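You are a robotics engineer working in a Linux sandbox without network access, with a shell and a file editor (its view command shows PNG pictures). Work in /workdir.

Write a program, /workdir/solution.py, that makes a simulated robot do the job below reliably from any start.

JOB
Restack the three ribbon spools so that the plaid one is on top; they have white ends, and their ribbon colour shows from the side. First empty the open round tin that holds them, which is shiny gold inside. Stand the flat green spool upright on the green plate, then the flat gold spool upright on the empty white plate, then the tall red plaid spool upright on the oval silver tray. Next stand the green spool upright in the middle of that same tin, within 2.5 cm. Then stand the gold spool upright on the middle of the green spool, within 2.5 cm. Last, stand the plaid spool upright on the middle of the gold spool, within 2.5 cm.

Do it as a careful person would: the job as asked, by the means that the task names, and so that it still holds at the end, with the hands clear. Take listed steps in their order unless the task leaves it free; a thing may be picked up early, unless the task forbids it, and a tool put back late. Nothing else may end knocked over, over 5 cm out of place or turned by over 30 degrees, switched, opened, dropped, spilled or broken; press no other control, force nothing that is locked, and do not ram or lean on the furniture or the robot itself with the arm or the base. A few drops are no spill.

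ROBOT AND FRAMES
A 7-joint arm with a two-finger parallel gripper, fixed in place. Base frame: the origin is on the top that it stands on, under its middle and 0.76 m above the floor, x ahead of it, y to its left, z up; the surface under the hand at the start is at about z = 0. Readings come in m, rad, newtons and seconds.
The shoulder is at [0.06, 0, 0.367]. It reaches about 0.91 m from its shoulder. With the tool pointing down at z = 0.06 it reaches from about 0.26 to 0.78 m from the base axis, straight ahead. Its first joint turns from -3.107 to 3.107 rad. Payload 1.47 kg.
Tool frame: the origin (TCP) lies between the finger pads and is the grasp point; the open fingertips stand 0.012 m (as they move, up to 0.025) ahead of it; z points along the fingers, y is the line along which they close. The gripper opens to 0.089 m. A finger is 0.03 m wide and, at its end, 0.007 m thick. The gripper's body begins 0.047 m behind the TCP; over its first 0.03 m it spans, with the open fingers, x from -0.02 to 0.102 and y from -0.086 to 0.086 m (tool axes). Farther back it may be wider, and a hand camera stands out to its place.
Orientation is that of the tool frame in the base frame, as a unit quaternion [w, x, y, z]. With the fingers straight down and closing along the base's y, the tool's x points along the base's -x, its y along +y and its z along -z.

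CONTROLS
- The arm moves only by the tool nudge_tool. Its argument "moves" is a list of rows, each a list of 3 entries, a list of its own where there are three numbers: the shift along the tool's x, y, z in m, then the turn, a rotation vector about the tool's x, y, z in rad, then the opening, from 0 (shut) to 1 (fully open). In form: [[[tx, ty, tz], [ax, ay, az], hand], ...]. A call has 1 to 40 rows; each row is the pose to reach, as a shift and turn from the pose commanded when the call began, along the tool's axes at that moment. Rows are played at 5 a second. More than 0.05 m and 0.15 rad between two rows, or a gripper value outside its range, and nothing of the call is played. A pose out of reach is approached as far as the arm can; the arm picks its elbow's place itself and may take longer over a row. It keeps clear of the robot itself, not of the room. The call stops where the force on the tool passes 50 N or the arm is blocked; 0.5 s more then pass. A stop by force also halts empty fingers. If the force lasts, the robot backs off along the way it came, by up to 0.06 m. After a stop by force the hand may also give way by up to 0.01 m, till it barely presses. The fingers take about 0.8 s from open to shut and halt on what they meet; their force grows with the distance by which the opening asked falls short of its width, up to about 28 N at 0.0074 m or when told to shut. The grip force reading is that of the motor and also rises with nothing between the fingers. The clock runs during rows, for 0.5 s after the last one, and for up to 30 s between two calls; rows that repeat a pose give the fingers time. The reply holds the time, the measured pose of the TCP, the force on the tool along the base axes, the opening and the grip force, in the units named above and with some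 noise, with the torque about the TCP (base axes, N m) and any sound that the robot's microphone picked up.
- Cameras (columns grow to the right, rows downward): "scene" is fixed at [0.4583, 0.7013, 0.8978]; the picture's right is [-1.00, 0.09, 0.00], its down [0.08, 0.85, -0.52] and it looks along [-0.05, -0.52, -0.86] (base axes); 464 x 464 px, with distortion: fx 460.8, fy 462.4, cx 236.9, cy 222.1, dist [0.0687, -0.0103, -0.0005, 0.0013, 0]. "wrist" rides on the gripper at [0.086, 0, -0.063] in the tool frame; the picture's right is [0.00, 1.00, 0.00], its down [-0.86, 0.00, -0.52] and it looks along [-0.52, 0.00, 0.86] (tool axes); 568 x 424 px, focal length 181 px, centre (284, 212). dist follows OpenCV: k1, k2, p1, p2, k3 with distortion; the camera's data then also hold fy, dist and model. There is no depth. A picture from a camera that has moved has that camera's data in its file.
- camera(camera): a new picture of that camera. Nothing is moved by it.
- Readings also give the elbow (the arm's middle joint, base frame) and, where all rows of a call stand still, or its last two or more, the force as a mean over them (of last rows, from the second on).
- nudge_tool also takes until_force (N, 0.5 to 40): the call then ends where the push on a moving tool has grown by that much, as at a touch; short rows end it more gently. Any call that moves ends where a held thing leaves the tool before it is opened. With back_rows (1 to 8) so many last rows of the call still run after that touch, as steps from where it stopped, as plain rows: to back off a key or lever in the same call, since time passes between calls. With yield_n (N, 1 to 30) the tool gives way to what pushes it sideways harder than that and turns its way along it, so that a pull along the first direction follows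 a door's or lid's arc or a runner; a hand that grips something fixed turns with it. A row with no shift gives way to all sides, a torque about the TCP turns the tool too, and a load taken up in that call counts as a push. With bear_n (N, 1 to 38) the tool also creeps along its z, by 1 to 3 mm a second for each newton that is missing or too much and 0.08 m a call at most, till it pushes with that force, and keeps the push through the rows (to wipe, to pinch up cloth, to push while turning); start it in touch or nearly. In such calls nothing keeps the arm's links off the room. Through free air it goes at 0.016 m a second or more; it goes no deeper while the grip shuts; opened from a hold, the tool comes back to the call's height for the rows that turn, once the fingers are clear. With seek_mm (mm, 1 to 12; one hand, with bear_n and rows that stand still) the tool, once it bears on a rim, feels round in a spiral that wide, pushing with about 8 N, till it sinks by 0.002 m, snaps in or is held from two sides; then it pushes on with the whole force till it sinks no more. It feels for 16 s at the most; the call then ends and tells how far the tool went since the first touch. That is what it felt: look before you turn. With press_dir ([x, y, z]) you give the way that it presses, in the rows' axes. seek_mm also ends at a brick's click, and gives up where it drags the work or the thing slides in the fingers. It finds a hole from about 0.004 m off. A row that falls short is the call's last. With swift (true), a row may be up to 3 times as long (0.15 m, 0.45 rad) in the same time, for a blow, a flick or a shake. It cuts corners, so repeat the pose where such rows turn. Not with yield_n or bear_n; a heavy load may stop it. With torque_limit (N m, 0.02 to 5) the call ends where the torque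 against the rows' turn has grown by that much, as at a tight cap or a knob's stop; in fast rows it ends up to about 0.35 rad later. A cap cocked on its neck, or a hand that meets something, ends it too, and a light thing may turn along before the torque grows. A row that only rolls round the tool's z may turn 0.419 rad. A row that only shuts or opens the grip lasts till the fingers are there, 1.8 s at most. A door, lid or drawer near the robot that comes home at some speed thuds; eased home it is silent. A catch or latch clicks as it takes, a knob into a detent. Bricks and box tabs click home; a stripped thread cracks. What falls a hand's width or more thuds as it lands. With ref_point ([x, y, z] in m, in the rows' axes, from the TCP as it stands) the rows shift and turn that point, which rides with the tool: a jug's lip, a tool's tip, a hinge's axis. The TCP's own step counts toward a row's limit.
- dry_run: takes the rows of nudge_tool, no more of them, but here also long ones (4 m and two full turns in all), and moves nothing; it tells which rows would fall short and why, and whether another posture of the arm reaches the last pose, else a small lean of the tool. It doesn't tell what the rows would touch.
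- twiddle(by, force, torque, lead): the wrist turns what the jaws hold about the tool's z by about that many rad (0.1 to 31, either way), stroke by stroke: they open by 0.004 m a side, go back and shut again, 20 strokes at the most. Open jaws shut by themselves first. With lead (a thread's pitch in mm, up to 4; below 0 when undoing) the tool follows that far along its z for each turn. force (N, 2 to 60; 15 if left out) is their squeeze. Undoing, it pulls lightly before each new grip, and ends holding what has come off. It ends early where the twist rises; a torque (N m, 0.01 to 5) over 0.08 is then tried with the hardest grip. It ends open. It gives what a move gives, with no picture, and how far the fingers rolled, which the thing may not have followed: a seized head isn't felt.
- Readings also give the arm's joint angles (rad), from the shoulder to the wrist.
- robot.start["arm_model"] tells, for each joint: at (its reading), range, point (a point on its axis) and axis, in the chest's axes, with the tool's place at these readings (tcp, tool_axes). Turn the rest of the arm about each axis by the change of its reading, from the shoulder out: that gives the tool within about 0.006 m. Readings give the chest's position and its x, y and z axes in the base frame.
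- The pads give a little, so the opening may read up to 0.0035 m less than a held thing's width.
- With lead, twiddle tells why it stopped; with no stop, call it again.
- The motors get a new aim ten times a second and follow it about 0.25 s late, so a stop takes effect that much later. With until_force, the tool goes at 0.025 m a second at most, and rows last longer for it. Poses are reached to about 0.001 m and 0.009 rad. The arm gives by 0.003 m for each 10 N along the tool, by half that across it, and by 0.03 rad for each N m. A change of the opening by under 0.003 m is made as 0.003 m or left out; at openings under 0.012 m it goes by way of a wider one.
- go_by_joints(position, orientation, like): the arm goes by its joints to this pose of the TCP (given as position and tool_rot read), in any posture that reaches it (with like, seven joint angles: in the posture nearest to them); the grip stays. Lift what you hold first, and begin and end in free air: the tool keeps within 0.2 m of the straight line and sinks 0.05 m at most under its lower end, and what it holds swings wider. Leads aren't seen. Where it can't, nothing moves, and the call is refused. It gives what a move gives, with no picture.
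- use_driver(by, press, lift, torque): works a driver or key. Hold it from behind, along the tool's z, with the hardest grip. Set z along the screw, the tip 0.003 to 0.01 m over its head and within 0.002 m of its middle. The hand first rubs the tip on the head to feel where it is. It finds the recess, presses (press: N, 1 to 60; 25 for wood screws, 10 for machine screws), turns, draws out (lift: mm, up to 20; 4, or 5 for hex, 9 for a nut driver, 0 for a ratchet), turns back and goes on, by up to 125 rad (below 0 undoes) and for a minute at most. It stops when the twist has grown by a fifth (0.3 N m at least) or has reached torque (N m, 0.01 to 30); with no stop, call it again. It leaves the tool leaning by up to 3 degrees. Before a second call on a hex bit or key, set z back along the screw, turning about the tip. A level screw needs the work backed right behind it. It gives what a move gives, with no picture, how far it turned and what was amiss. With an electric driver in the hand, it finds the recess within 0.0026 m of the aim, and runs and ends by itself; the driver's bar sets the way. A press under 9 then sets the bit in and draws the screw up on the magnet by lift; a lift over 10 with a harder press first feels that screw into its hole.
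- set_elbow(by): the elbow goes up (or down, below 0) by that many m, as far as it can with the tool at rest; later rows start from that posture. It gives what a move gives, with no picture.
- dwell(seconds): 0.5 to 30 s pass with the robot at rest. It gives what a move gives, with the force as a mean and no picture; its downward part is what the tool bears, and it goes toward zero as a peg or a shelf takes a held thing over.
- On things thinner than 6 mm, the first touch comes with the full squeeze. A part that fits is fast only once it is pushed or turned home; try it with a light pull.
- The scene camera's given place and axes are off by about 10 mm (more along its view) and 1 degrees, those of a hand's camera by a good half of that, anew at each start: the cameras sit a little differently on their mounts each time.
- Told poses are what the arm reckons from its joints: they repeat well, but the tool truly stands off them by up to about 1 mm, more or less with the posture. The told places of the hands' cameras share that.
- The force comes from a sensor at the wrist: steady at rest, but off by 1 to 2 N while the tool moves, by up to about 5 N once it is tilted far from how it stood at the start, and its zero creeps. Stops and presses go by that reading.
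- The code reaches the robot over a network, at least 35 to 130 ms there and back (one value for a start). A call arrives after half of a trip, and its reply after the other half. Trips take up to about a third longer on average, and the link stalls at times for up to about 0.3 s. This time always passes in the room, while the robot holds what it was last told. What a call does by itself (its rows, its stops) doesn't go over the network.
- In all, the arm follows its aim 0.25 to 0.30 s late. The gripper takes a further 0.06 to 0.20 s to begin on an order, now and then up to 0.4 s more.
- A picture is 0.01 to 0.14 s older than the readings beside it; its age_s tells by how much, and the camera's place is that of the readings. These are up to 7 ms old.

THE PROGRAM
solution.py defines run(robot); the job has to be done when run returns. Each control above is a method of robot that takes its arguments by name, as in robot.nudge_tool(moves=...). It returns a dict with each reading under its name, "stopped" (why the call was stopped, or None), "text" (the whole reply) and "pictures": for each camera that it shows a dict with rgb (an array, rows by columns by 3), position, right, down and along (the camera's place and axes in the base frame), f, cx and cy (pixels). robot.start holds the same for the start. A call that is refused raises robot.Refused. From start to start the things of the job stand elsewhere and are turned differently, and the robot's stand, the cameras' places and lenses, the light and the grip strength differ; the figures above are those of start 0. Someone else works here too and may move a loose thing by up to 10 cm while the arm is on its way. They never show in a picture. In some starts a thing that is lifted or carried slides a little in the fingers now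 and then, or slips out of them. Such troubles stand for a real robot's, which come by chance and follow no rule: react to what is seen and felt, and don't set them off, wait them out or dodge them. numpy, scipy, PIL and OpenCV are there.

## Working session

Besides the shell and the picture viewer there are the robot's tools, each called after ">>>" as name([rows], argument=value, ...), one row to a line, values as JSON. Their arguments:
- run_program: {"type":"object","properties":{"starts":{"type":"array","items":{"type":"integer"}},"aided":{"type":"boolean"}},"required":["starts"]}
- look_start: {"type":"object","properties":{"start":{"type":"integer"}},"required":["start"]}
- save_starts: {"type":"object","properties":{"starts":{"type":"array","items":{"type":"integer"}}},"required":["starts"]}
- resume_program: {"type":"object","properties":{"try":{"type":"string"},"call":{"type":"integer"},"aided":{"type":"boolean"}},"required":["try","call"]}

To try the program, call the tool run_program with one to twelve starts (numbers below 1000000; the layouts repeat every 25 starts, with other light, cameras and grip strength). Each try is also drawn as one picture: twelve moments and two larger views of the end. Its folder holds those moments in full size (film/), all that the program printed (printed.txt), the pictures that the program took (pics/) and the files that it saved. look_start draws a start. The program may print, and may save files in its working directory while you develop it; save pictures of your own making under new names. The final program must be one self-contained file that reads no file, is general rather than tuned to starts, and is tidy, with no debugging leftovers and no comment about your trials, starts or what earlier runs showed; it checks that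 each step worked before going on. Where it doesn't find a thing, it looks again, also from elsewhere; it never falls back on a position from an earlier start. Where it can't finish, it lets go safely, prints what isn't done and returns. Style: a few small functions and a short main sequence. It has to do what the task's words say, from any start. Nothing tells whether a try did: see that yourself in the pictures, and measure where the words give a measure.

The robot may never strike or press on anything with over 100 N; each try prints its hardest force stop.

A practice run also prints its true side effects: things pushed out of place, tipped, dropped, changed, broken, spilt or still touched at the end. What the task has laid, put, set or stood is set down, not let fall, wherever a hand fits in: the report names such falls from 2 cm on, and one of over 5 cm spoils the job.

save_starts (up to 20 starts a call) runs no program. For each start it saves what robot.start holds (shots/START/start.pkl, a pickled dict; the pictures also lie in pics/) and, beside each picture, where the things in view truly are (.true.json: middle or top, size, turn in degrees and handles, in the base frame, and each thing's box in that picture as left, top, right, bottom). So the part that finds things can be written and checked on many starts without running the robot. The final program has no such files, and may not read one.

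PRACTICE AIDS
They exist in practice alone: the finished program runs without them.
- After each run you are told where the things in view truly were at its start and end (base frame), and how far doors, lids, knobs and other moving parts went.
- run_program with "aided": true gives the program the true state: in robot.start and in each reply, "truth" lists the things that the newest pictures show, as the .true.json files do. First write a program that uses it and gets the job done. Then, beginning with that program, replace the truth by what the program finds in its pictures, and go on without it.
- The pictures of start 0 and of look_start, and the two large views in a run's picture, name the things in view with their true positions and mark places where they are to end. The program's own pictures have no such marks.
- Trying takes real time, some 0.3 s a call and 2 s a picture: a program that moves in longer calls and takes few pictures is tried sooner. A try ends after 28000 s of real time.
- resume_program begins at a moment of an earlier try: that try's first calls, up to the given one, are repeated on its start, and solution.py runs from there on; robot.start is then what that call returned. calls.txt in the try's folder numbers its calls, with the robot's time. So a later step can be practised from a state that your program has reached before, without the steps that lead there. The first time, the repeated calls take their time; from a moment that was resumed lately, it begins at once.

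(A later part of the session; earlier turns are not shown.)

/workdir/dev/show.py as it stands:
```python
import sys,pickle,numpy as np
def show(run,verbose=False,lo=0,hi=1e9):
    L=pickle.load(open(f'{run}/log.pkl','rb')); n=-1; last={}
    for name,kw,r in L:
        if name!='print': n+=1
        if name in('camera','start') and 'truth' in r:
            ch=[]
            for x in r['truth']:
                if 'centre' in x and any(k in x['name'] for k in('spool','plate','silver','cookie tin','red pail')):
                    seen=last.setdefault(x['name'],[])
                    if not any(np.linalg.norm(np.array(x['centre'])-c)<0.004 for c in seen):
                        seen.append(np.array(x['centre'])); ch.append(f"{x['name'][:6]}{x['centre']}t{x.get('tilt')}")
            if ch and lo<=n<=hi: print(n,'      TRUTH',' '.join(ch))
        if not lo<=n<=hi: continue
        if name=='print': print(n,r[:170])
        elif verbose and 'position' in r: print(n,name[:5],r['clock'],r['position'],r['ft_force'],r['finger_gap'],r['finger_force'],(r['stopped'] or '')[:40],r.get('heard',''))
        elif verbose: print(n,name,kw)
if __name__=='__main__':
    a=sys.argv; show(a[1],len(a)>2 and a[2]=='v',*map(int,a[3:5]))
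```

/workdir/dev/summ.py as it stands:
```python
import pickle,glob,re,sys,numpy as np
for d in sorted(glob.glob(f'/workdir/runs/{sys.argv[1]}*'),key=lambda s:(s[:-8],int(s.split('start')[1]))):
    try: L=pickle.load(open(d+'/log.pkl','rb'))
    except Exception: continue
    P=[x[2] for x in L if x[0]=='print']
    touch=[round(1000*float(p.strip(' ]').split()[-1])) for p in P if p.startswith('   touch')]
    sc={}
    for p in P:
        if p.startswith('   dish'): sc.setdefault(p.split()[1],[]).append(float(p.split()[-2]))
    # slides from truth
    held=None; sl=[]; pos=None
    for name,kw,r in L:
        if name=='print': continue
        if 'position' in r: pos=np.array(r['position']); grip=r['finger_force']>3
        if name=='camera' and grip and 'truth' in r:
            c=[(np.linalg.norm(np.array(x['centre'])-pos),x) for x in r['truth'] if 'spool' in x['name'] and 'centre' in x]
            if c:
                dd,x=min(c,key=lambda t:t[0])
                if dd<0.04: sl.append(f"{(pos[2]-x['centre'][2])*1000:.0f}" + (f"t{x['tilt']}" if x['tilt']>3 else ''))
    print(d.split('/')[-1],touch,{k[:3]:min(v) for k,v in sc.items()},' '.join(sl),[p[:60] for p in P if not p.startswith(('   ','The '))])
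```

>>> run_program(starts=[0,24,25,26,27,28,29,30,31,32,33,34], aided=true)

```text
start 0: the program ran to its end; ended at 286 s after 170 calls; force stops 0; side effects: none; picture: runs/012_start0/film.png
truly, at the start (base frame, m): satin ribbon spool middle [0.537, 0.413, 0.11], turned -45.0 degrees; side plate middle [0.58, 0.184, 0.01], turned -45.0 degrees; satin ribbon spool middle [0.537, 0.413, 0.084], turned -45.0 degrees; side plate middle [0.396, 0.071, 0.01], turned -45.0 degrees; plaid ribbon spool middle [0.537, 0.413, 0.037], turned -45.0 degrees; silver tray middle [0.658, -0.092, 0.018], turned -45.0 degrees; patchwork treat bag pack middle [0.248, 0.354, 0.062], its own corners [[0.147, 0.267, 0.047], [0.375, 0.308, 0.06], [0.351, 0.441, 0.061], [0.124, 0.4, 0.043]], 100% lying open; large plain treat bag pack middle [0.241, 0.327, 0.06], its own corners [[0.158, 0.255, 0.041], [0.349, 0.291, 0.063], [0.329, 0.399, 0.062], [0.139, 0.363, 0.038]], 100% lying open; HO HO Joy treat bag pack middle [0.262, 0.267, 0.056], its own corners [[0.19, 0.349, 0.062], [0.243, 0.169, 0.017], [0.334, 0.187, 0.038], [0.281, 0.374, 0.061]], 100% lying open; holly-print treat bag pack middle [0.093, 0.282, 0.004], its own corners [[0.038, 0.234, 0.017], [0.163, 0.256, 0.002], [0.15, 0.33, 0.002], [0.024, 0.308, 0.017]], 100% lying open; Merry Christmas treat bag pack middle [0.373, 0.284, 0.045], its own corners [[0.269, 0.305, 0.07], [0.391, 0.185, 0.001], [0.472, 0.267, 0.001], [0.349, 0.387, 0.067]], 92% lying open; tin lid middle [0.435, 0.524, 0.067], turned -35.0 degrees; small plain treat bag pack middle [0.433, 0.356, 0.001], its own corners [[0.362, 0.374, 0.001], [0.457, 0.286, 0.001], [0.505, 0.337, 0.001], [0.41, 0.426, 0.001]], 100%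 lying open; large cookie tin middle [0.435, 0.524, 0.036], turned -35.0 degrees
truly, at the end (base frame, m): satin ribbon spool middle [0.541, 0.41, 0.015], turned -36.0 degrees; side plate middle [0.58, 0.184, 0.01], turned -45.0 degrees; satin ribbon spool middle [0.542, 0.41, 0.041], turned -36.0 degrees; side plate middle [0.396, 0.071, 0.01], turned -45.0 degrees; plaid ribbon spool middle [0.541, 0.409, 0.089], turned -53.0 degrees; silver tray middle [0.658, -0.092, 0.018], turned -45.0 degrees; tin lid middle [0.435, 0.524, 0.067], turned -35.0 degrees; tin lid middle [0.699, 0.364, 0.065], turned -45.0 degrees; cookie tin middle [0.544, 0.411, 0.033], turned -5.0 degrees; pail handle middle [0.715, 0.464, 0.078], turned to -0.0 degrees (shut 0.0, open 160.0); pail handle middle [0.683, 0.264, 0.078], turned to -0.0 degrees (shut 0.0, open 160.0); red pail middle [0.699, 0.364, 0.064], turned -9.0 degrees; green-ribboned little pail middle [0.854, 0.322, 0.2], turned -22.0 degrees; large cookie tin middle [0.435, 0.524, 0.036], turned -35.0 degrees; small cookie tin middle [0.699, 0.364, 0.037], turned -45.0 degrees; small plain treat bag pack middle [0.433, 0.356, 0.001], its own corners [[0.362, 0.374, 0.001], [0.457, 0.286, 0.001], [0.505, 0.337, 0.001], [0.41, 0.426, 0.001]], 100% lying open
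truly, parts that move: pail handle turns from 0 (shut) to 160 (open) degrees: -0 at the start, -0 to -0 on the way, -0 at the end; pail handle turns from 0 (shut) to 160 (open) degrees: -0 at the start, -0 to -0 on the way, -0 at the end; pail handle turns from 0 (shut) to 160 (open) degrees: -0 at the start, -0 to -0 on the way, -0 at the end

start 24: the program ran to its end; ended at 286 s after 170 calls; force stops 0; side effects: none; picture: runs/012_start24/film.png
truly, at the start (base frame, m): satin ribbon spool middle [0.502, 0.449, 0.11], turned -45.0 degrees; side plate middle [0.544, 0.219, 0.01], turned -45.0 degrees; satin ribbon spool middle [0.502, 0.449, 0.084], turned -45.0 degrees; side plate middle [0.361, 0.106, 0.01], turned -45.0 degrees; plaid ribbon spool middle [0.502, 0.449, 0.037], turned -45.0 degrees; silver tray middle [0.622, -0.057, 0.018], turned -45.0 degrees; large plain treat bag pack middle [0.206, 0.362, 0.06], its own corners [[0.123, 0.291, 0.041], [0.313, 0.326, 0.063], [0.293, 0.434, 0.062], [0.104, 0.399, 0.038]], 100% lying open; patchwork treat bag pack middle [0.212, 0.389, 0.062], its own corners [[0.112, 0.302, 0.047], [0.339, 0.343, 0.06], [0.316, 0.476, 0.061], [0.088, 0.435, 0.043]], 100% lying open; HO HO Joy treat bag pack middle [0.226, 0.302, 0.056], its own corners [[0.154, 0.384, 0.062], [0.208, 0.205, 0.017], [0.299, 0.223, 0.038], [0.246, 0.409, 0.061]], 100% lying open; holly-print treat bag pack middle [0.057, 0.317, 0.004], its own corners [[0.002, 0.269, 0.017], [0.127, 0.292, 0.002], [0.114, 0.365, 0.002], [-0.011, 0.343, 0.017]], 100% lying open; Merry Christmas treat bag pack middle [0.338, 0.319, 0.045], its own corners [[0.234, 0.34, 0.07], [0.356, 0.221, 0.001], [0.437, 0.302, 0.001],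 [0.314, 0.423, 0.067]], 92% lying open; small plain treat bag pack middle [0.398, 0.391, 0.001], its own corners [[0.327, 0.41, 0.001], [0.422, 0.321, 0.001], [0.47, 0.372, 0.001], [0.374, 0.461, 0.001]], 100% lying open; tin lid middle [0.399, 0.559, 0.067], turned -35.0 degrees; large cookie tin middle [0.399, 0.559, 0.036], turned -35.0 degrees
truly, at the end (base frame, m): satin ribbon spool middle [0.507, 0.444, 0.015], turned -35.0 degrees; side plate middle [0.544, 0.219, 0.01], turned -45.0 degrees; satin ribbon spool middle [0.507, 0.442, 0.041], turned -35.0 degrees; side plate middle [0.361, 0.106, 0.01], turned -45.0 degrees; plaid ribbon spool middle [0.505, 0.441, 0.089], turned -56.0 degrees; silver tray middle [0.622, -0.057, 0.018], turned -45.0 degrees; tin lid middle [0.399, 0.559, 0.067], turned -35.0 degrees; tin lid middle [0.664, 0.4, 0.065], turned -45.0 degrees; cookie tin middle [0.508, 0.446, 0.033], turned -5.0 degrees; pail handle middle [0.68, 0.5, 0.078], turned to -0.0 degrees (shut 0.0, open 160.0); pail handle middle [0.648, 0.299, 0.078], turned to -0.0 degrees (shut 0.0, open 160.0); red pail middle [0.664, 0.4, 0.064], turned -9.0 degrees; green-ribboned little pail middle [0.819, 0.357, 0.2], turned -22.0 degrees; small cookie tin middle [0.664, 0.4, 0.037], turned -45.0 degrees; large cookie tin middle [0.399, 0.559, 0.036], turned -35.0 degrees; small plain treat bag pack middle [0.398, 0.391, 0.001], its own corners [[0.327, 0.41, 0.001], [0.422, 0.321, 0.001], [0.47, 0.372, 0.001], [0.374, 0.461, 0.001]], 100% lying open
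truly, parts that move: pail handle turns from 0 (shut) to 160 (open) degrees: -0 at the start, -0 to -0 on the way, -0 at the end; pail handle turns from 0 (shut) to 160 (open) degrees: -0 at the start, -0 to -0 on the way, -0 at the end; pail handle turns from 0 (shut) to 160 (open) degrees: -0 at the start, -0 to -0 on the way, -0 at the end

start 25: the program ran to its end; ended at 300 s after 169 calls; force stops 0; side effects: none; picture: runs/012_start25/film.png
truly, at the start (base frame, m): satin ribbon spool middle [0.537, 0.414, 0.11], turned -45.0 degrees; side plate middle [0.58, 0.184, 0.01], turned -45.0 degrees; satin ribbon spool middle [0.537, 0.414, 0.084], turned -45.0 degrees; side plate middle [0.396, 0.071, 0.01], turned -45.0 degrees; plaid ribbon spool middle [0.537, 0.414, 0.037], turned -45.0 degrees; silver tray middle [0.658, -0.092, 0.018], turned -45.0 degrees; open tin top [0.544, 0.411, 0.004], turned -5.0 degrees; cookie cup middle [0.431, -0.155, 0.028], turned 167.0 degrees; cookie cup middle [0.388, -0.131, 0.028], turned 107.0 degrees; cookie cup middle [0.466, -0.194, 0.031], turned -36.0 degrees; cookie cup middle [0.357, -0.169, 0.026], turned -107.0 degrees; cookie cup middle [0.396, -0.199, 0.029], turned -86.0 degrees; cookie cup middle [0.433, -0.231, 0.031], turned -167.0 degrees; cookie cup middle [0.503, -0.232, 0.03], turned -163.0 degrees; cookie cup middle [0.323, -0.204, 0.029], turned 31.0 degrees; cookie cup middle [0.362, -0.233, 0.03], turned -106.0 degrees
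truly, at the end (base frame, m): satin ribbon spool middle [0.545, 0.411, 0.015], turned -35.0 degrees; side plate middle [0.58, 0.184, 0.01], turned -45.0 degrees; satin ribbon spool middle [0.543, 0.41, 0.041], turned -36.0 degrees; side plate middle [0.396, 0.071, 0.01], turned -45.0 degrees; plaid ribbon spool middle [0.544, 0.41, 0.089], turned -56.0 degrees; silver tray middle [0.658, -0.092, 0.018], turned -45.0 degrees; tin lid middle [0.435, 0.524, 0.067], turned -35.0 degrees; tin lid middle [0.699, 0.364, 0.065], turned -45.0 degrees; pail handle middle [0.715, 0.465, 0.078], turned to -0.0 degrees (shut 0.0, open 160.0); cookie tin middle [0.544, 0.411, 0.033], turned -5.0 degrees; pail handle middle [0.683, 0.264, 0.078], turned to -0.0 degrees (shut 0.0, open 160.0); red pail middle [0.699, 0.364, 0.064], turned -9.0 degrees; green-ribboned little pail middle [0.854, 0.322, 0.2], turned -22.0 degrees; small cookie tin middle [0.699, 0.364, 0.037], turned -45.0 degrees; large cookie tin middle [0.435, 0.524, 0.036], turned -35.0 degrees; small plain treat bag pack middle [0.433, 0.356, 0.001], its own corners [[0.362, 0.375, 0.001], [0.457, 0.286, 0.001], [0.505, 0.337, 0.001], [0.41, 0.426, 0.001]], 100% lying open
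truly, parts that move: pail handle turns from 0 (shut) to 160 (open) degrees: -0 at the start, -0 to -0 on the way, -0 at the end; pail handle turns from 0 (shut) to 160 (open) degrees: -0 at the start, -0 to -0 on the way, -0 at the end; pail handle turns from 0 (shut) to 160 (open) degrees: -0 at the start, -0 to -0 on the way, -0 at the end

start 26: the program ran to its end; ended at 289 s after 170 calls; force stops 0; side effects: none; picture: runs/012_start26/film.png
truly, at the start (base frame, m): satin ribbon spool middle [0.466, 0.484, 0.11], turned -45.0 degrees; side plate middle [0.509, 0.255, 0.01], turned -45.0 degrees; satin ribbon spool middle [0.466, 0.484, 0.084], turned -45.0 degrees; side plate middle [0.325, 0.142, 0.01], turned -45.0 degrees; plaid ribbon spool middle [0.466, 0.484, 0.037], turned -45.0 degrees; silver tray middle [0.587, -0.021, 0.018], turned -45.0 degrees; HO HO Joy treat bag pack middle [0.191, 0.337, 0.056], its own corners [[0.119, 0.42, 0.062], [0.172, 0.24, 0.017], [0.263, 0.258, 0.038], [0.21, 0.444, 0.061]], 100% lying open; Merry Christmas treat bag pack middle [0.302, 0.355, 0.045], its own corners [[0.198, 0.375, 0.07], [0.321, 0.256, 0.001], [0.401, 0.338, 0.001], [0.278, 0.458, 0.067]], 92% lying open; large plain treat bag pack middle [0.17, 0.398, 0.06], its own corners [[0.088, 0.326, 0.041], [0.278, 0.361, 0.063], [0.258, 0.47, 0.062], [0.068, 0.434, 0.038]], 100% lying open; patchwork treat bag pack middle [0.177, 0.425, 0.062], its own corners [[0.077, 0.337, 0.047], [0.304, 0.379, 0.06], [0.28, 0.512, 0.061], [0.053, 0.47, 0.043]], 100% lying open; lidless cookie tin middle [0.205, 0.389, 0.031], turned 155.0 degrees; small plain treat bag pack middle [0.363, 0.427, 0.001], its own corners [[0.291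, 0.445, 0.001], [0.386, 0.357, 0.001], [0.434, 0.408, 0.001], [0.339, 0.496, 0.001]], 100% lying open; tin lid middle [0.364, 0.595, 0.067], turned -35.0 degrees; cookie tin middle [0.473, 0.482, 0.033], turned -5.0 degrees; holly-print treat bag pack middle [0.022, 0.353, 0.004], its own corners [[-0.033, 0.305, 0.017], [0.092, 0.327, 0.002], [0.079, 0.401, 0.002], [-0.046, 0.378, 0.017]], 100% lying open; large cookie tin middle [0.364, 0.595, 0.036], turned -35.0 degrees
truly, at the end (base frame, m): side plate middle [0.509, 0.255, 0.01], turned -45.0 degrees; satin ribbon spool middle [0.471, 0.481, 0.041], turned -41.0 degrees; side plate middle [0.325, 0.142, 0.01], turned -45.0 degrees; plaid ribbon spool middle [0.469, 0.48, 0.089], turned -50.0 degrees; silver tray middle [0.587, -0.021, 0.018], turned -45.0 degrees; tin lid middle [0.364, 0.595, 0.067], turned -35.0 degrees; tin lid middle [0.628, 0.435, 0.065], turned -45.0 degrees; cookie tin middle [0.473, 0.482, 0.033], turned -5.0 degrees; pail handle middle [0.613, 0.335, 0.078], turned to -0.0 degrees (shut 0.0, open 160.0); red pail middle [0.628, 0.435, 0.064], turned -9.0 degrees; green-ribboned little pail middle [0.783, 0.393, 0.2], turned -22.0 degrees; large cookie tin middle [0.364, 0.595, 0.036], turned -35.0 degrees; small plain treat bag pack middle [0.363, 0.427, 0.001], its own corners [[0.291, 0.445, 0.001], [0.386, 0.357, 0.001], [0.434, 0.408, 0.001], [0.339, 0.496, 0.001]], 100% lying open; Merry Christmas treat bag pack middle [0.302, 0.355, 0.045], its own corners [[0.198, 0.375, 0.07], [0.321, 0.256, 0.001], [0.401, 0.338, 0.001], [0.278, 0.458, 0.067]], 92% lying open; green-ribboned little pail middle [0.781, 0.396, 0.165], turned -22.0 degrees; brown-ribboned little pail middle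 [0.785, 0.394, 0.135], turned -22.0 degrees
truly, parts that move: pail handle turns from 0 (shut) to 160 (open) degrees: -0 at the start, -0 to -0 on the way, -0 at the end; pail handle turns from 0 (shut) to 160 (open) degrees: -0 at the start, -0 to -0 on the way, -0 at the end; pail handle turns from 0 (shut) to 160 (open) degrees: -0 at the start, -0 to -0 on the way, -0 at the end

start 27: the program ran to its end; ended at 281 s after 170 calls; force stops 0; side effects: none; picture: runs/012_start27/film.png
truly, at the start (base frame, m): satin ribbon spool middle [0.501, 0.449, 0.11], turned -45.0 degrees; side plate middle [0.544, 0.219, 0.01], turned -45.0 degrees; satin ribbon spool middle [0.501, 0.449, 0.084], turned -45.0 degrees; side plate middle [0.361, 0.106, 0.01], turned -45.0 degrees; plaid ribbon spool middle [0.501, 0.449, 0.037], turned -45.0 degrees; silver tray middle [0.622, -0.056, 0.018], turned -45.0 degrees; patchwork treat bag pack middle [0.212, 0.389, 0.062], its own corners [[0.112, 0.302, 0.047], [0.339, 0.344, 0.06], [0.315, 0.476, 0.061], [0.088, 0.435, 0.043]], 100% lying open; large plain treat bag pack middle [0.206, 0.362, 0.06], its own corners [[0.123, 0.291, 0.041], [0.313, 0.326, 0.063], [0.293, 0.434, 0.062], [0.104, 0.399, 0.038]], 100% lying open; HO HO Joy treat bag pack middle [0.226, 0.302, 0.056], its own corners [[0.154, 0.384, 0.062], [0.208, 0.205, 0.017], [0.299, 0.223, 0.038], [0.246, 0.409, 0.061]], 100% lying open; lidless cookie tin middle [0.24, 0.354, 0.031], turned 155.0 degrees; Merry Christmas treat bag pack middle [0.338, 0.319, 0.045], its own corners [[0.234, 0.34, 0.07], [0.356, 0.221, 0.001], [0.437, 0.303, 0.001], [0.313, 0.423, 0.067]], 92% lying open; tin lid middle [0.399, 0.56,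 0.067], turned -35.0 degrees; holly-print treat bag pack middle [0.057, 0.317, 0.004], its own corners [[0.002, 0.269, 0.017], [0.127, 0.292, 0.002], [0.114, 0.366, 0.002], [-0.011, 0.343, 0.017]], 100% lying open; small plain treat bag pack middle [0.398, 0.391, 0.001], its own corners [[0.327, 0.41, 0.001], [0.422, 0.321, 0.001], [0.469, 0.372, 0.001], [0.374, 0.461, 0.001]], 100% lying open; large cookie tin middle [0.399, 0.56, 0.036], turned -35.0 degrees; cookie tin middle [0.508, 0.446, 0.033], turned -5.0 degrees
truly, at the end (base frame, m): side plate middle [0.544, 0.219, 0.01], turned -45.0 degrees; satin ribbon spool middle [0.506, 0.445, 0.041], turned -35.0 degrees; side plate middle [0.361, 0.106, 0.01], turned -45.0 degrees; plaid ribbon spool middle [0.506, 0.446, 0.089], turned -56.0 degrees; silver tray middle [0.622, -0.056, 0.018], turned -45.0 degrees; tin lid middle [0.399, 0.56, 0.067], turned -35.0 degrees; tin lid middle [0.664, 0.4, 0.065], turned -45.0 degrees; cookie tin middle [0.508, 0.446, 0.033], turned -5.0 degrees; pail handle middle [0.648, 0.3, 0.078], turned to -0.0 degrees (shut 0.0, open 160.0); red pail middle [0.664, 0.4, 0.064], turned -9.0 degrees; green-ribboned little pail middle [0.819, 0.358, 0.2], turned -22.0 degrees; large cookie tin middle [0.399, 0.56, 0.036], turned -35.0 degrees; small plain treat bag pack middle [0.398, 0.391, 0.001], its own corners [[0.327, 0.41, 0.001], [0.422, 0.321, 0.001], [0.469, 0.372, 0.001], [0.374, 0.461, 0.001]], 100% lying open; Merry Christmas treat bag pack middle [0.338, 0.319, 0.045], its own corners [[0.234, 0.34, 0.07], [0.356, 0.221, 0.001], [0.437, 0.303, 0.001], [0.313, 0.423, 0.067]], 92% lying open; green-ribboned little pail middle [0.816, 0.361, 0.165], turned -22.0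 degrees; brown-ribboned little pail middle [0.82, 0.359, 0.135], turned -22.0 degrees
truly, parts that move: pail handle turns from 0 (shut) to 160 (open) degrees: -0 at the start, -0 to -0 on the way, -0 at the end; pail handle turns from 0 (shut) to 160 (open) degrees: -0 at the start, -0 to -0 on the way, -0 at the end; pail handle turns from 0 (shut) to 160 (open) degrees: -0 at the start, -0 to -0 on the way, -0 at the end

start 28: the program ran to its end; ended at 289 s after 172 calls; force stops 0; side effects: none; picture: runs/012_start28/film.png
truly, at the start (base frame, m): satin ribbon spool middle [0.537, 0.414, 0.11], turned -45.0 degrees; side plate middle [0.58, 0.184, 0.01], turned -45.0 degrees; satin ribbon spool middle [0.537, 0.414, 0.084], turned -45.0 degrees; side plate middle [0.396, 0.071, 0.01], turned -45.0 degrees; plaid ribbon spool middle [0.537, 0.414, 0.037], turned -45.0 degrees; silver tray middle [0.658, -0.092, 0.018], turned -45.0 degrees; cookie cup middle [0.388, -0.131, 0.028], turned 107.0 degrees; cookie cup middle [0.431, -0.155, 0.028], turned 167.0 degrees; cookie cup middle [0.466, -0.194, 0.031], turned -36.0 degrees; cookie cup middle [0.357, -0.169, 0.026], turned -107.0 degrees; cookie cup middle [0.396, -0.199, 0.029], turned -86.0 degrees; cookie cup middle [0.433, -0.231, 0.031], turned -167.0 degrees; cookie cup middle [0.503, -0.232, 0.03], turned -163.0 degrees; cookie cup middle [0.323, -0.204, 0.029], turned 31.0 degrees; cookie cup middle [0.362, -0.233, 0.03], turned -106.0 degrees; cookie cup middle [0.468, -0.265, 0.028], turned 43.0 degrees
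truly, at the end (base frame, m): side plate middle [0.58, 0.184, 0.01], turned -45.0 degrees; satin ribbon spool middle [0.541, 0.412, 0.041], turned -36.0 degrees; side plate middle [0.396, 0.071, 0.01], turned -45.0 degrees; plaid ribbon spool middle [0.538, 0.411, 0.089], turned -55.0 degrees; silver tray middle [0.658, -0.092, 0.018], turned -45.0 degrees; tin lid middle [0.435, 0.524, 0.067], turned -35.0 degrees; tin lid middle [0.699, 0.364, 0.065], turned -45.0 degrees; cookie tin middle [0.544, 0.411, 0.033], turned -5.0 degrees; pail handle middle [0.683, 0.264, 0.078], turned to -0.0 degrees (shut 0.0, open 160.0); red pail middle [0.699, 0.364, 0.064], turned -9.0 degrees; large cookie tin middle [0.435, 0.524, 0.036], turned -35.0 degrees; green-ribboned little pail middle [0.854, 0.322, 0.2], turned -22.0 degrees; small plain treat bag pack middle [0.433, 0.356, 0.001], its own corners [[0.362, 0.375, 0.001], [0.457, 0.286, 0.001], [0.505, 0.337, 0.001], [0.41, 0.426, 0.001]], 100% lying open; Merry Christmas treat bag pack middle [0.373, 0.284, 0.045], its own corners [[0.269, 0.305, 0.07], [0.391, 0.185, 0.001], [0.472, 0.267, 0.001], [0.349, 0.387, 0.067]], 92% lying open; green-ribboned little pail middle [0.852, 0.325, 0.165], turned -22.0 degrees; brown-ribboned little pail middle [0.856, 0.324, 0.135], turned -22.0 degrees
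truly, parts that move: pail handle turns from 0 (shut) to 160 (open) degrees: -0 at the start, -0 to -0 on the way, -0 at the end; pail handle turns from 0 (shut) to 160 (open) degrees: -0 at the start, -0 to -0 on the way, -0 at the end; pail handle turns from 0 (shut) to 160 (open) degrees: -0 at the start, -0 to -0 on the way, -0 at the end

start 29: the program ran to its end; ended at 290 s after 170 calls; force stops 0; side effects: none; picture: runs/012_start29/film.png
truly, at the start (base frame, m): satin ribbon spool middle [0.466, 0.484, 0.11], turned -45.0 degrees; side plate middle [0.509, 0.255, 0.01], turned -45.0 degrees; satin ribbon spool middle [0.466, 0.484, 0.084], turned -45.0 degrees; side plate middle [0.325, 0.142, 0.01], turned -45.0 degrees; plaid ribbon spool middle [0.466, 0.484, 0.037], turned -45.0 degrees; silver tray middle [0.587, -0.021, 0.018], turned -45.0 degrees; open tin top [0.473, 0.482, 0.004], turned -5.0 degrees; Merry Christmas treat bag pack middle [0.302, 0.355, 0.045], its own corners [[0.198, 0.375, 0.07], [0.321, 0.256, 0.001], [0.401, 0.338, 0.001], [0.278, 0.458, 0.067]], 92% lying open; HO HO Joy treat bag pack middle [0.191, 0.337, 0.056], its own corners [[0.119, 0.42, 0.062], [0.172, 0.24, 0.017], [0.263, 0.258, 0.038], [0.21, 0.444, 0.061]], 100% lying open; large plain treat bag pack middle [0.17, 0.398, 0.06], its own corners [[0.088, 0.326, 0.041], [0.278, 0.361, 0.063], [0.258, 0.47, 0.062], [0.068, 0.434, 0.038]], 100% lying open; patchwork treat bag pack middle [0.177, 0.425, 0.062], its own corners [[0.077, 0.337, 0.047], [0.304, 0.379, 0.06], [0.28, 0.512, 0.061], [0.053, 0.47, 0.043]], 100% lying open; lidless cookie tin middle [0.205, 0.389, 0.031], turned 155.0 degrees; small plain treat bag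 pack middle [0.363, 0.427, 0.001], its own corners [[0.291, 0.445, 0.001], [0.386, 0.357, 0.001], [0.434, 0.408, 0.001], [0.339, 0.496, 0.001]], 100% lying open; pail handle middle [0.613, 0.335, 0.078], turned to -0.0 degrees (shut 0.0, open 160.0); cookie tin middle [0.473, 0.482, 0.033], turned -5.0 degrees; cookie cup middle [0.317, -0.06, 0.028], turned 107.0 degrees
truly, at the end (base frame, m): satin ribbon spool middle [0.474, 0.481, 0.015], turned -29.0 degrees; side plate middle [0.509, 0.255, 0.01], turned -45.0 degrees; satin ribbon spool middle [0.474, 0.481, 0.041], turned -39.0 degrees; side plate middle [0.325, 0.142, 0.01], turned -45.0 degrees; plaid ribbon spool middle [0.474, 0.48, 0.089], turned -51.0 degrees; silver tray middle [0.587, -0.021, 0.018], turned -45.0 degrees; open tin top [0.473, 0.482, 0.004], turned -5.0 degrees; tin lid middle [0.364, 0.595, 0.067], turned -35.0 degrees; tin lid middle [0.628, 0.435, 0.065], turned -45.0 degrees; pail handle middle [0.644, 0.535, 0.078], turned to -0.0 degrees (shut 0.0, open 160.0); cookie tin middle [0.473, 0.482, 0.033], turned -5.0 degrees; pail handle middle [0.613, 0.335, 0.078], turned to -0.0 degrees (shut 0.0, open 160.0); red pail middle [0.628, 0.435, 0.064], turned -9.0 degrees; green-ribboned little pail middle [0.783, 0.393, 0.2], turned -22.0 degrees; large cookie tin middle [0.364, 0.595, 0.036], turned -35.0 degrees; small plain treat bag pack middle [0.363, 0.427, 0.001], its own corners [[0.291, 0.445, 0.001], [0.386, 0.357, 0.001], [0.434, 0.408, 0.001], [0.339, 0.496, 0.001]], 100% lying open
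truly, parts that move: pail handle turns from 0 (shut) to 160 (open) degrees: -0 at the start, -0 to -0 on the way, -0 at the end; pail handle turns from 0 (shut) to 160 (open) degrees: -0 at the start, -0 to -0 on the way, -0 at the end; pail handle turns from 0 (shut) to 160 (open) degrees: -0 at the start, -0 to -0 on the way, -0 at the end

start 30: the program ran to its end; ended at 284 s after 170 calls; force stops 0; side effects: none; picture: runs/012_start30/film.png
truly, at the start (base frame, m): satin ribbon spool middle [0.501, 0.449, 0.11], turned -45.0 degrees; side plate middle [0.544, 0.219, 0.01], turned -45.0 degrees; satin ribbon spool middle [0.501, 0.449, 0.084], turned -45.0 degrees; side plate middle [0.361, 0.106, 0.01], turned -45.0 degrees; plaid ribbon spool middle [0.501, 0.449, 0.037], turned -45.0 degrees; silver tray middle [0.622, -0.056, 0.018], turned -45.0 degrees; pail handle middle [0.648, 0.3, 0.078], turned to -0.0 degrees (shut 0.0, open 160.0); Merry Christmas treat bag pack middle [0.338, 0.319, 0.045], its own corners [[0.234, 0.34, 0.07], [0.356, 0.221, 0.001], [0.437, 0.303, 0.001], [0.313, 0.423, 0.067]], 92% lying open; tin lid middle [0.664, 0.4, 0.065], turned -45.0 degrees; small plain treat bag pack middle [0.398, 0.391, 0.001], its own corners [[0.327, 0.41, 0.001], [0.422, 0.321, 0.001], [0.469, 0.372, 0.001], [0.374, 0.461, 0.001]], 100% lying open; cookie tin middle [0.508, 0.446, 0.033], turned -5.0 degrees; red pail middle [0.664, 0.4, 0.064], turned -9.0 degrees; HO HO Joy treat bag pack middle [0.226, 0.302, 0.056], its own corners [[0.154, 0.384, 0.062], [0.208, 0.205, 0.017], [0.299, 0.223, 0.038], [0.246, 0.409, 0.061]], 100% lying open; green-ribboned little pail middle [0.819, 0.358, 0.2], turned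 -22.0 degrees; large plain treat bag pack middle [0.206, 0.362, 0.06], its own corners [[0.123, 0.291, 0.041], [0.313, 0.326, 0.063], [0.293, 0.434, 0.062], [0.104, 0.399, 0.038]], 100% lying open; lidless cookie tin middle [0.24, 0.354, 0.031], turned 155.0 degrees
truly, at the end (base frame, m): satin ribbon spool middle [0.507, 0.445, 0.015], turned -34.0 degrees; side plate middle [0.544, 0.219, 0.01], turned -45.0 degrees; satin ribbon spool middle [0.506, 0.444, 0.041], turned -35.0 degrees; side plate middle [0.361, 0.106, 0.01], turned -45.0 degrees; plaid ribbon spool middle [0.506, 0.444, 0.089], turned -51.0 degrees; silver tray middle [0.622, -0.056, 0.018], turned -45.0 degrees; tin lid middle [0.399, 0.56, 0.067], turned -35.0 degrees; tin lid middle [0.664, 0.4, 0.065], turned -45.0 degrees; cookie tin middle [0.508, 0.446, 0.033], turned -5.0 degrees; pail handle middle [0.68, 0.5, 0.078], turned to -0.0 degrees (shut 0.0, open 160.0); pail handle middle [0.648, 0.3, 0.078], turned to -0.0 degrees (shut 0.0, open 160.0); red pail middle [0.664, 0.4, 0.064], turned -9.0 degrees; green-ribboned little pail middle [0.819, 0.358, 0.2], turned -22.0 degrees; large cookie tin middle [0.399, 0.56, 0.036], turned -35.0 degrees; small plain treat bag pack middle [0.398, 0.391, 0.001], its own corners [[0.327, 0.41, 0.001], [0.422, 0.321, 0.001], [0.469, 0.372, 0.001], [0.374, 0.461, 0.001]], 100% lying open; Merry Christmas treat bag pack middle [0.338, 0.319, 0.045], its own corners [[0.234, 0.34, 0.07], [0.356, 0.221, 0.001], [0.437, 0.303, 0.001], [0.313, 0.423, 0.067]], 92% lying open
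truly, parts that move: pail handle turns from 0 (shut) to 160 (open) degrees: -0 at the start, -0 to -0 on the way, -0 at the end; pail handle turns from 0 (shut) to 160 (open) degrees: -0 at the start, -0 to -0 on the way, -0 at the end; pail handle turns from 0 (shut) to 160 (open) degrees: -0 at the start, -0 to -0 on the way, -0 at the end

start 31: the program ran to its end; ended at 293 s after 170 calls; force stops 0; side effects: none; picture: runs/012_start31/film.png
truly, at the start (base frame, m): satin ribbon spool middle [0.537, 0.414, 0.11], turned -45.0 degrees; side plate middle [0.58, 0.184, 0.01], turned -45.0 degrees; satin ribbon spool middle [0.537, 0.414, 0.084], turned -45.0 degrees; side plate middle [0.396, 0.071, 0.01], turned -45.0 degrees; plaid ribbon spool middle [0.537, 0.414, 0.037], turned -45.0 degrees; silver tray middle [0.658, -0.092, 0.018], turned -45.0 degrees; cookie cup middle [0.388, -0.131, 0.028], turned 107.0 degrees; cookie cup middle [0.431, -0.155, 0.028], turned 167.0 degrees; cookie cup middle [0.466, -0.194, 0.031], turned -36.0 degrees; cookie cup middle [0.357, -0.169, 0.026], turned -107.0 degrees; cookie cup middle [0.396, -0.199, 0.029], turned -86.0 degrees; cookie cup middle [0.433, -0.231, 0.031], turned -167.0 degrees; cookie cup middle [0.503, -0.232, 0.03], turned -163.0 degrees; cookie cup middle [0.323, -0.204, 0.029], turned 31.0 degrees; cookie cup middle [0.362, -0.233, 0.03], turned -106.0 degrees; cookie cup middle [0.468, -0.265, 0.028], turned 43.0 degrees
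truly, at the end (base frame, m): satin ribbon spool middle [0.546, 0.411, 0.015], turned -37.0 degrees; side plate middle [0.58, 0.184, 0.01], turned -45.0 degrees; satin ribbon spool middle [0.546, 0.411, 0.041], turned -37.0 degrees; side plate middle [0.396, 0.071, 0.01], turned -45.0 degrees; plaid ribbon spool middle [0.545, 0.412, 0.089], turned -53.0 degrees; silver tray middle [0.658, -0.092, 0.018], turned -45.0 degrees; tin lid middle [0.435, 0.524, 0.067], turned -35.0 degrees; tin lid middle [0.699, 0.364, 0.065], turned -45.0 degrees; cookie tin middle [0.544, 0.411, 0.033], turned -5.0 degrees; pail handle middle [0.683, 0.264, 0.078], turned to -0.0 degrees (shut 0.0, open 160.0); red pail middle [0.699, 0.364, 0.064], turned -9.0 degrees; green-ribboned little pail middle [0.854, 0.322, 0.2], turned -22.0 degrees; large cookie tin middle [0.435, 0.524, 0.036], turned -35.0 degrees; small plain treat bag pack middle [0.433, 0.356, 0.001], its own corners [[0.362, 0.375, 0.001], [0.457, 0.286, 0.001], [0.505, 0.337, 0.001], [0.41, 0.426, 0.001]], 100% lying open; green-ribboned little pail middle [0.852, 0.325, 0.165], turned -22.0 degrees; Merry Christmas treat bag pack middle [0.373, 0.284, 0.045], its own corners [[0.269, 0.305, 0.07], [0.391, 0.185, 0.001], [0.472, 0.267, 0.001], [0.349, 0.387, 0.067]], 92% lying open
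truly, parts that move: pail handle turns from 0 (shut) to 160 (open) degrees: -0 at the start, -0 to -0 on the way, -0 at the end; pail handle turns from 0 (shut) to 160 (open) degrees: -0 at the start, -0 to -0 on the way, -0 at the end; pail handle turns from 0 (shut) to 160 (open) degrees: -0 at the start, -0 to -0 on the way, -0 at the end

start 32: the program ran to its end; ended at 281 s after 170 calls; force stops 0; side effects: none; picture: runs/012_start32/film.png
truly, at the start (base frame, m): satin ribbon spool middle [0.466, 0.484, 0.11], turned -45.0 degrees; side plate middle [0.509, 0.255, 0.01], turned -45.0 degrees; satin ribbon spool middle [0.466, 0.484, 0.084], turned -45.0 degrees; side plate middle [0.325, 0.142, 0.01], turned -45.0 degrees; plaid ribbon spool middle [0.466, 0.484, 0.037], turned -45.0 degrees; silver tray middle [0.587, -0.021, 0.018], turned -45.0 degrees; cookie cup middle [0.395, -0.123, 0.031], turned -36.0 degrees; cookie cup middle [0.36, -0.085, 0.028], turned 167.0 degrees; cookie cup middle [0.433, -0.161, 0.03], turned -163.0 degrees; cookie cup middle [0.466, -0.201, 0.031], turned -74.0 degrees; cookie cup middle [0.317, -0.06, 0.028], turned 107.0 degrees; cookie cup middle [0.362, -0.16, 0.031], turned -167.0 degrees; cookie cup middle [0.326, -0.128, 0.029], turned -86.0 degrees; cookie cup middle [0.397, -0.195, 0.028], turned 43.0 degrees; cookie cup middle [0.287, -0.099, 0.026], turned -107.0 degrees; cookie cup middle [0.429, -0.233, 0.026], turned -128.0 degrees
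truly, at the end (base frame, m): satin ribbon spool middle [0.471, 0.481, 0.015], turned -36.0 degrees; side plate middle [0.509, 0.255, 0.01], turned -45.0 degrees; satin ribbon spool middle [0.47, 0.481, 0.041], turned -41.0 degrees; side plate middle [0.325, 0.142, 0.01], turned -45.0 degrees; plaid ribbon spool middle [0.469, 0.48, 0.089], turned -51.0 degrees; silver tray middle [0.587, -0.021, 0.018], turned -45.0 degrees; tin lid middle [0.364, 0.595, 0.067], turned -35.0 degrees; tin lid middle [0.628, 0.435, 0.065], turned -45.0 degrees; cookie tin middle [0.473, 0.482, 0.033], turned -5.0 degrees; pail handle middle [0.644, 0.535, 0.078], turned to -0.0 degrees (shut 0.0, open 160.0); pail handle middle [0.613, 0.335, 0.078], turned to -0.0 degrees (shut 0.0, open 160.0); red pail middle [0.628, 0.435, 0.064], turned -9.0 degrees; green-ribboned little pail middle [0.783, 0.393, 0.2], turned -22.0 degrees; large cookie tin middle [0.364, 0.595, 0.036], turned -35.0 degrees; small plain treat bag pack middle [0.363, 0.427, 0.001], its own corners [[0.291, 0.445, 0.001], [0.386, 0.357, 0.001], [0.434, 0.408, 0.001], [0.339, 0.496, 0.001]], 100% lying open; Merry Christmas treat bag pack middle [0.302, 0.355, 0.045], its own corners [[0.198, 0.375, 0.07], [0.321, 0.256, 0.001], [0.401, 0.338, 0.001], [0.278, 0.458, 0.067]], 92% lying open
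truly, parts that move: pail handle turns from 0 (shut) to 160 (open) degrees: -0 at the start, -0 to -0 on the way, -0 at the end; pail handle turns from 0 (shut) to 160 (open) degrees: -0 at the start, -0 to -0 on the way, -0 at the end; pail handle turns from 0 (shut) to 160 (open) degrees: -0 at the start, -0 to -0 on the way, -0 at the end

start 33: the program ran to its end; ended at 291 s after 170 calls; force stops 0; side effects: none; picture: runs/012_start33/film.png
truly, at the start (base frame, m): satin ribbon spool middle [0.501, 0.449, 0.11], turned -45.0 degrees; side plate middle [0.544, 0.219, 0.01], turned -45.0 degrees; satin ribbon spool middle [0.501, 0.449, 0.084], turned -45.0 degrees; side plate middle [0.361, 0.106, 0.01], turned -45.0 degrees; plaid ribbon spool middle [0.501, 0.449, 0.037], turned -45.0 degrees; silver tray middle [0.622, -0.056, 0.018], turned -45.0 degrees; patchwork treat bag pack middle [0.212, 0.389, 0.062], its own corners [[0.112, 0.302, 0.047], [0.339, 0.344, 0.06], [0.315, 0.476, 0.061], [0.088, 0.435, 0.043]], 100% lying open; large plain treat bag pack middle [0.206, 0.362, 0.06], its own corners [[0.123, 0.291, 0.041], [0.313, 0.326, 0.063], [0.293, 0.434, 0.062], [0.104, 0.399, 0.038]], 100% lying open; HO HO Joy treat bag pack middle [0.226, 0.302, 0.056], its own corners [[0.154, 0.384, 0.062], [0.208, 0.205, 0.017], [0.299, 0.223, 0.038], [0.246, 0.409, 0.061]], 100% lying open; lidless cookie tin middle [0.24, 0.354, 0.031], turned 155.0 degrees; Merry Christmas treat bag pack middle [0.338, 0.319, 0.045], its own corners [[0.234, 0.34, 0.07], [0.356, 0.221, 0.001], [0.437, 0.303, 0.001], [0.313, 0.423, 0.067]], 92% lying open; holly-print treat bag pack middle [0.057, 0.317, 0.004], its own corners [[0.002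, 0.269, 0.017], [0.127, 0.292, 0.002], [0.114, 0.366, 0.002], [-0.011, 0.343, 0.017]], 100% lying open; tin lid middle [0.399, 0.56, 0.067], turned -35.0 degrees; small plain treat bag pack middle [0.398, 0.391, 0.001], its own corners [[0.327, 0.41, 0.001], [0.422, 0.321, 0.001], [0.469, 0.372, 0.001], [0.374, 0.461, 0.001]], 100% lying open; large cookie tin middle [0.399, 0.56, 0.036], turned -35.0 degrees
truly, at the end (base frame, m): side plate middle [0.544, 0.219, 0.01], turned -45.0 degrees; satin ribbon spool middle [0.507, 0.444, 0.041], turned -36.0 degrees; side plate middle [0.361, 0.106, 0.01], turned -45.0 degrees; plaid ribbon spool middle [0.507, 0.444, 0.089], turned -55.0 degrees; silver tray middle [0.622, -0.056, 0.018], turned -45.0 degrees; tin lid middle [0.399, 0.56, 0.067], turned -35.0 degrees; tin lid middle [0.664, 0.4, 0.065], turned -45.0 degrees; cookie tin middle [0.508, 0.446, 0.033], turned -5.0 degrees; pail handle middle [0.648, 0.3, 0.078], turned to -0.0 degrees (shut 0.0, open 160.0); red pail middle [0.664, 0.4, 0.064], turned -9.0 degrees; green-ribboned little pail middle [0.819, 0.358, 0.2], turned -22.0 degrees; large cookie tin middle [0.399, 0.56, 0.036], turned -35.0 degrees; small plain treat bag pack middle [0.398, 0.391, 0.001], its own corners [[0.327, 0.41, 0.001], [0.422, 0.321, 0.001], [0.469, 0.372, 0.001], [0.374, 0.461, 0.001]], 100% lying open; Merry Christmas treat bag pack middle [0.338, 0.319, 0.045], its own corners [[0.234, 0.34, 0.07], [0.356, 0.221, 0.001], [0.437, 0.303, 0.001], [0.313, 0.423, 0.067]], 92% lying open; green-ribboned little pail middle [0.816, 0.361, 0.165], turned -22.0 degrees; brown-ribboned little pail middle [0.82, 0.359, 0.135], turned -22.0 degrees
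truly, parts that move: pail handle turns from 0 (shut) to 160 (open) degrees: -0 at the start, -0 to -0 on the way, -0 at the end; pail handle turns from 0 (shut) to 160 (open) degrees: -0 at the start, -0 to -0 on the way, -0 at the end; pail handle turns from 0 (shut) to 160 (open) degrees: -0 at the start, -0 to -0 on the way, -0 at the end

start 34: the program ran to its end; ended at 286 s after 170 calls; force stops 0; side effects: none; picture: runs/012_start34/film.png
truly, at the start (base frame, m): satin ribbon spool middle [0.537, 0.414, 0.11], turned -45.0 degrees; side plate middle [0.58, 0.184, 0.01], turned -45.0 degrees; satin ribbon spool middle [0.537, 0.414, 0.084], turned -45.0 degrees; side plate middle [0.396, 0.071, 0.01], turned -45.0 degrees; plaid ribbon spool middle [0.537, 0.414, 0.037], turned -45.0 degrees; silver tray middle [0.658, -0.092, 0.018], turned -45.0 degrees; open tin top [0.544, 0.411, 0.004], turned -5.0 degrees; patchwork treat bag pack middle [0.248, 0.354, 0.062], its own corners [[0.147, 0.267, 0.047], [0.374, 0.308, 0.06], [0.351, 0.441, 0.061], [0.123, 0.4, 0.043]], 100% lying open; large plain treat bag pack middle [0.241, 0.327, 0.06], its own corners [[0.158, 0.255, 0.041], [0.349, 0.291, 0.063], [0.329, 0.399, 0.062], [0.139, 0.364, 0.038]], 100% lying open; tin lid middle [0.435, 0.524, 0.067], turned -35.0 degrees; HO HO Joy treat bag pack middle [0.262, 0.267, 0.056], its own corners [[0.189, 0.349, 0.062], [0.243, 0.17, 0.017], [0.334, 0.187, 0.038], [0.281, 0.374, 0.061]], 100% lying open; Merry Christmas treat bag pack middle [0.373, 0.284, 0.045], its own corners [[0.269, 0.305, 0.07], [0.391, 0.185, 0.001], [0.472, 0.267, 0.001], [0.349, 0.387, 0.067]], 92% lying open; lidless cookie tin middle [0.276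, 0.318, 0.031], turned 155.0 degrees; large cookie tin middle [0.435, 0.524, 0.036], turned -35.0 degrees; small plain treat bag pack middle [0.433, 0.356, 0.001], its own corners [[0.362, 0.375, 0.001], [0.457, 0.286, 0.001], [0.505, 0.337, 0.001], [0.41, 0.426, 0.001]], 100% lying open; cookie tin middle [0.544, 0.411, 0.033], turned -5.0 degrees
truly, at the end (base frame, m): satin ribbon spool middle [0.542, 0.411, 0.015], turned -36.0 degrees; side plate middle [0.58, 0.184, 0.01], turned -45.0 degrees; satin ribbon spool middle [0.542, 0.41, 0.041], turned -36.0 degrees; side plate middle [0.396, 0.071, 0.01], turned -45.0 degrees; plaid ribbon spool middle [0.542, 0.411, 0.089], turned -55.0 degrees; silver tray middle [0.658, -0.092, 0.018], turned -45.0 degrees; open tin top [0.544, 0.411, 0.004], turned -5.0 degrees; tin lid middle [0.435, 0.524, 0.067], turned -35.0 degrees; tin lid middle [0.699, 0.364, 0.065], turned -45.0 degrees; cookie tin middle [0.544, 0.411, 0.033], turned -5.0 degrees; pail handle middle [0.683, 0.264, 0.078], turned to -0.0 degrees (shut 0.0, open 160.0); red pail middle [0.699, 0.364, 0.064], turned -9.0 degrees; green-ribboned little pail middle [0.854, 0.322, 0.2], turned -22.0 degrees; large cookie tin middle [0.435, 0.524, 0.036], turned -35.0 degrees; small plain treat bag pack middle [0.433, 0.356, 0.001], its own corners [[0.362, 0.375, 0.001], [0.457, 0.286, 0.001], [0.505, 0.337, 0.001], [0.41, 0.426, 0.001]], 100% lying open; Merry Christmas treat bag pack middle [0.373, 0.284, 0.045], its own corners [[0.269, 0.305, 0.07], [0.391, 0.185, 0.001], [0.472, 0.267, 0.001], [0.349, 0.387, 0.067]], 92% lying open
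truly, parts that move: pail handle turns from 0 (shut) to 160 (open) degrees: -0 at the start, -0 to -0 on the way, -0 at the end; pail handle turns from 0 (shut) to 160 (open) degrees: -0 at the start, -0 to -0 on the way, -0 at the end; pail handle turns from 0 (shut) to 160 (open) degrees: -0 at the start, -0 to -0 on the way, -0 at the end
```

```bash
cd /workdir/dev && python3 summ.py 012 | cut -c1-200; cd ..; python3 dev/show.py runs/008_start13 v 140 151 | cut -c1-140;  python3 dev/show.py runs/007_start2 n | grep -n -i -B3 -A1 "moved" | cut -c1-140
```

```text
012_start0 [-3, -3, 1, -3, 4, 2] {'gre': 0.85, 'whi': 0.91, 'sil': 0.8, 'red': 0.81, 'tin': 0.66} 10 10 7 7 20 20 10 10 10 9 18 18 []
012_start24 [-1, -1, -2, -2, 2, -1] {'gre': 0.86, 'whi': 0.89, 'sil': 0.8, 'red': 0.76, 'tin': 0.68} 11 11 9 9 18 18 12 11 9 10 16 17 []
012_start25 [0, 1, 1, 0, -1, 2] {'gre': 0.86, 'whi': 0.92, 'sil': 0.81, 'red': 0.78, 'tin': 0.62} 13 13 11 11 20 20 13 14 10 9 21 21 []
012_start26 [0, 0, 0, -1, 0, 1] {'gre': 0.86, 'whi': 0.9, 'sil': 0.82, 'red': 0.77, 'tin': 0.68} 13 12 10 10 20 20 11 11 9 10 19 20 []
012_start27 [2, 0, 2, 0, -1, 2] {'gre': 0.85, 'whi': 0.91, 'sil': 0.82, 'red': 0.76, 'tin': 0.65} 14 14 10 10 22 22 14 13 10 9 20 21 []
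012_start28 [0, -2, -1, -2, 1, 1] {'gre': 0.87, 'whi': 0.93, 'sil': 0.81, 'red': 0.68, 'tin': 0.67} 13 13 8 9 19 19 12 12 11 10 19 19 []
012_start29 [1, 0, 0, 8, 0, 1] {'gre': 0.87, 'whi': 0.92, 'sil': 0.8, 'red': 0.73, 'tin': 0.66} 15 14 10 11 20 19 20 21 9 10 20 20 []
012_start30 [0, 0, 0, 0, 0, 0] {'gre': 0.85, 'whi': 0.93, 'sil': 0.81, 'red': 0.77, 'tin': 0.62} 14 14 10 9 21 21 13 13 9 9 21 21 []
012_start31 [9, 2, -1, 6, 0, 2] {'gre': 0.87, 'whi': 0.93, 'sil': 0.81, 'red': 0.74, 'tin': 0.67} 21 21 11 11 20 19 14 13 11 11 22 22 []
012_start32 [4, -3, -3, -2, 2, 0] {'gre': 0.86, 'whi': 0.91, 'sil': 0.81, 'red': 0.76, 'tin': 0.68} 17 17 8 7 18 18 12 11 8 7 18 18 []
012_start33 [0, 1, 0, 0, 1, 1] {'gre': 0.85, 'whi': 0.89, 'sil': 0.75, 'red': 0.76, 'tin': 0.62} 13 12 10 10 20 20 13 13 11 11 21 20 []
012_start34 [0, 0, 0, -1, 0, 3] {'gre': 0.87, 'whi': 0.93, 'sil': 0.83, 'red': 0.75, 'tin': 0.67} 13 12 10 11 19 20 13 12 9 9 22 22 []
140       TRUTH satin [0.47, 0.477, 0.041]t0
140 camera {'camera': 'wrist'}
141 nudge 209.8 [0.4702, 0.4773, 0.2101] [0.1, -0.2, 0.1] 0.0792 0.1  
142 camera {'camera': 'wrist'}
142    top gold spool [0.4701 0.477  0.054 ] 0.0001
142    miss [-0.0003 -0.0012  0.0001]
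142 The gold spool stands on the green spool.
143 nudge 214.7 [0.498, -0.032, 0.232] [0.3, -0.1, 0.0] 0.0792 0.1  
144 camera {'camera': 'wrist'}
145 nudge 216.4 [0.5871, -0.0201, 0.2099] [0.0, -0.2, -0.1] 0.0792 0.1  
146 camera {'camera': 'wrist'}
146    top plaid spool [ 0.5867 -0.0201  0.0884] 0.0
147 nudge 217.9 [0.5876, -0.0196, 0.2098] [0.0, -0.3, 0.3] 0.0888 0.0  
148 nudge 218.9 [0.587, -0.0205, 0.2098] [0.2, 0.1, 0.2] 0.0888 0.2  
149 nudge 220.8 [0.5865, -0.0204, 0.1282] [0.2, -0.2, 0.0] 0.0888 0.0  
150       TRUTH plaid [0.611, -0.038, 0.054]t0
150 camera {'camera': 'wrist'}
150 the plaid spool has been moved
151 nudge 221.9 [0.5865, -0.0204, 0.1285] [0.1, -0.1, 0.0] 0.0888 0.0  
```

```bash
cd /workdir && for r in runs/010_* runs/012_* runs/008_*; do echo $r $(python3 dev/show.py $r | grep TRUTH | grep -o -E "(side p|silver|cookie|red pa)\[[^]]*\]" | wc -l) $(python3 dev/show.py $r | grep TRUTH | grep -o -E "(plaid |satin )\[[^]]*\]" | wc -l); done | awk '{printf "%s:%s/%s ", substr($1,6), $2, $3}'; echo; python3 dev/show.py runs/011_start2 n 228 246 | grep -E "TRUTH|top|Trouble" | cut -c1-150; python3 dev/show.py runs/011_start3 n 251 270 | grep -E "TRUTH|top|Trouble" | cut -c1-150
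```

```text
010_start15:5/20 010_start19:5/20 010_start20:5/20 010_start21:5/20 010_start22:5/21 010_start23:5/20 012_start0:5/20 012_start24:5/20 012_start25:5/20 012_start26:5/20 012_start27:5/20 012_start28:5/20 012_start29:5/21 012_start30:5/20 012_start31:5/20 012_start32:5/20 012_start33:5/20 012_start34:5/20 008_start10:5/21 008_start11:5/21 008_start12:5/21 008_start13:5/22 008_start14:5/21 008_start15:5/3 008_start16:5/21 008_start17:5/20 008_start18:5/21 008_start7:5/21 008_start8:5/21 008_start9:5/20 
230       TRUTH satin [0.506, 0.442, 0.041]t0
232    top gold spool [0.5062 0.4415 0.0545] 0.0001
236    top plaid spool [ 0.6219 -0.0575  0.0897] 0.0001
246 Trouble: the plaid spool slipped out of the fingers.
253 Trouble: the plaid spool slipped out of the fingers.
254       TRUTH plaid [0.66, -0.097, 0.054]t0
261    top plaid spool [ 0.6591 -0.0983  0.0912] 0.0
265       TRUTH plaid [0.64, -0.074, 0.054]t0
265 Trouble: the plaid spool is not where it was seen.
```

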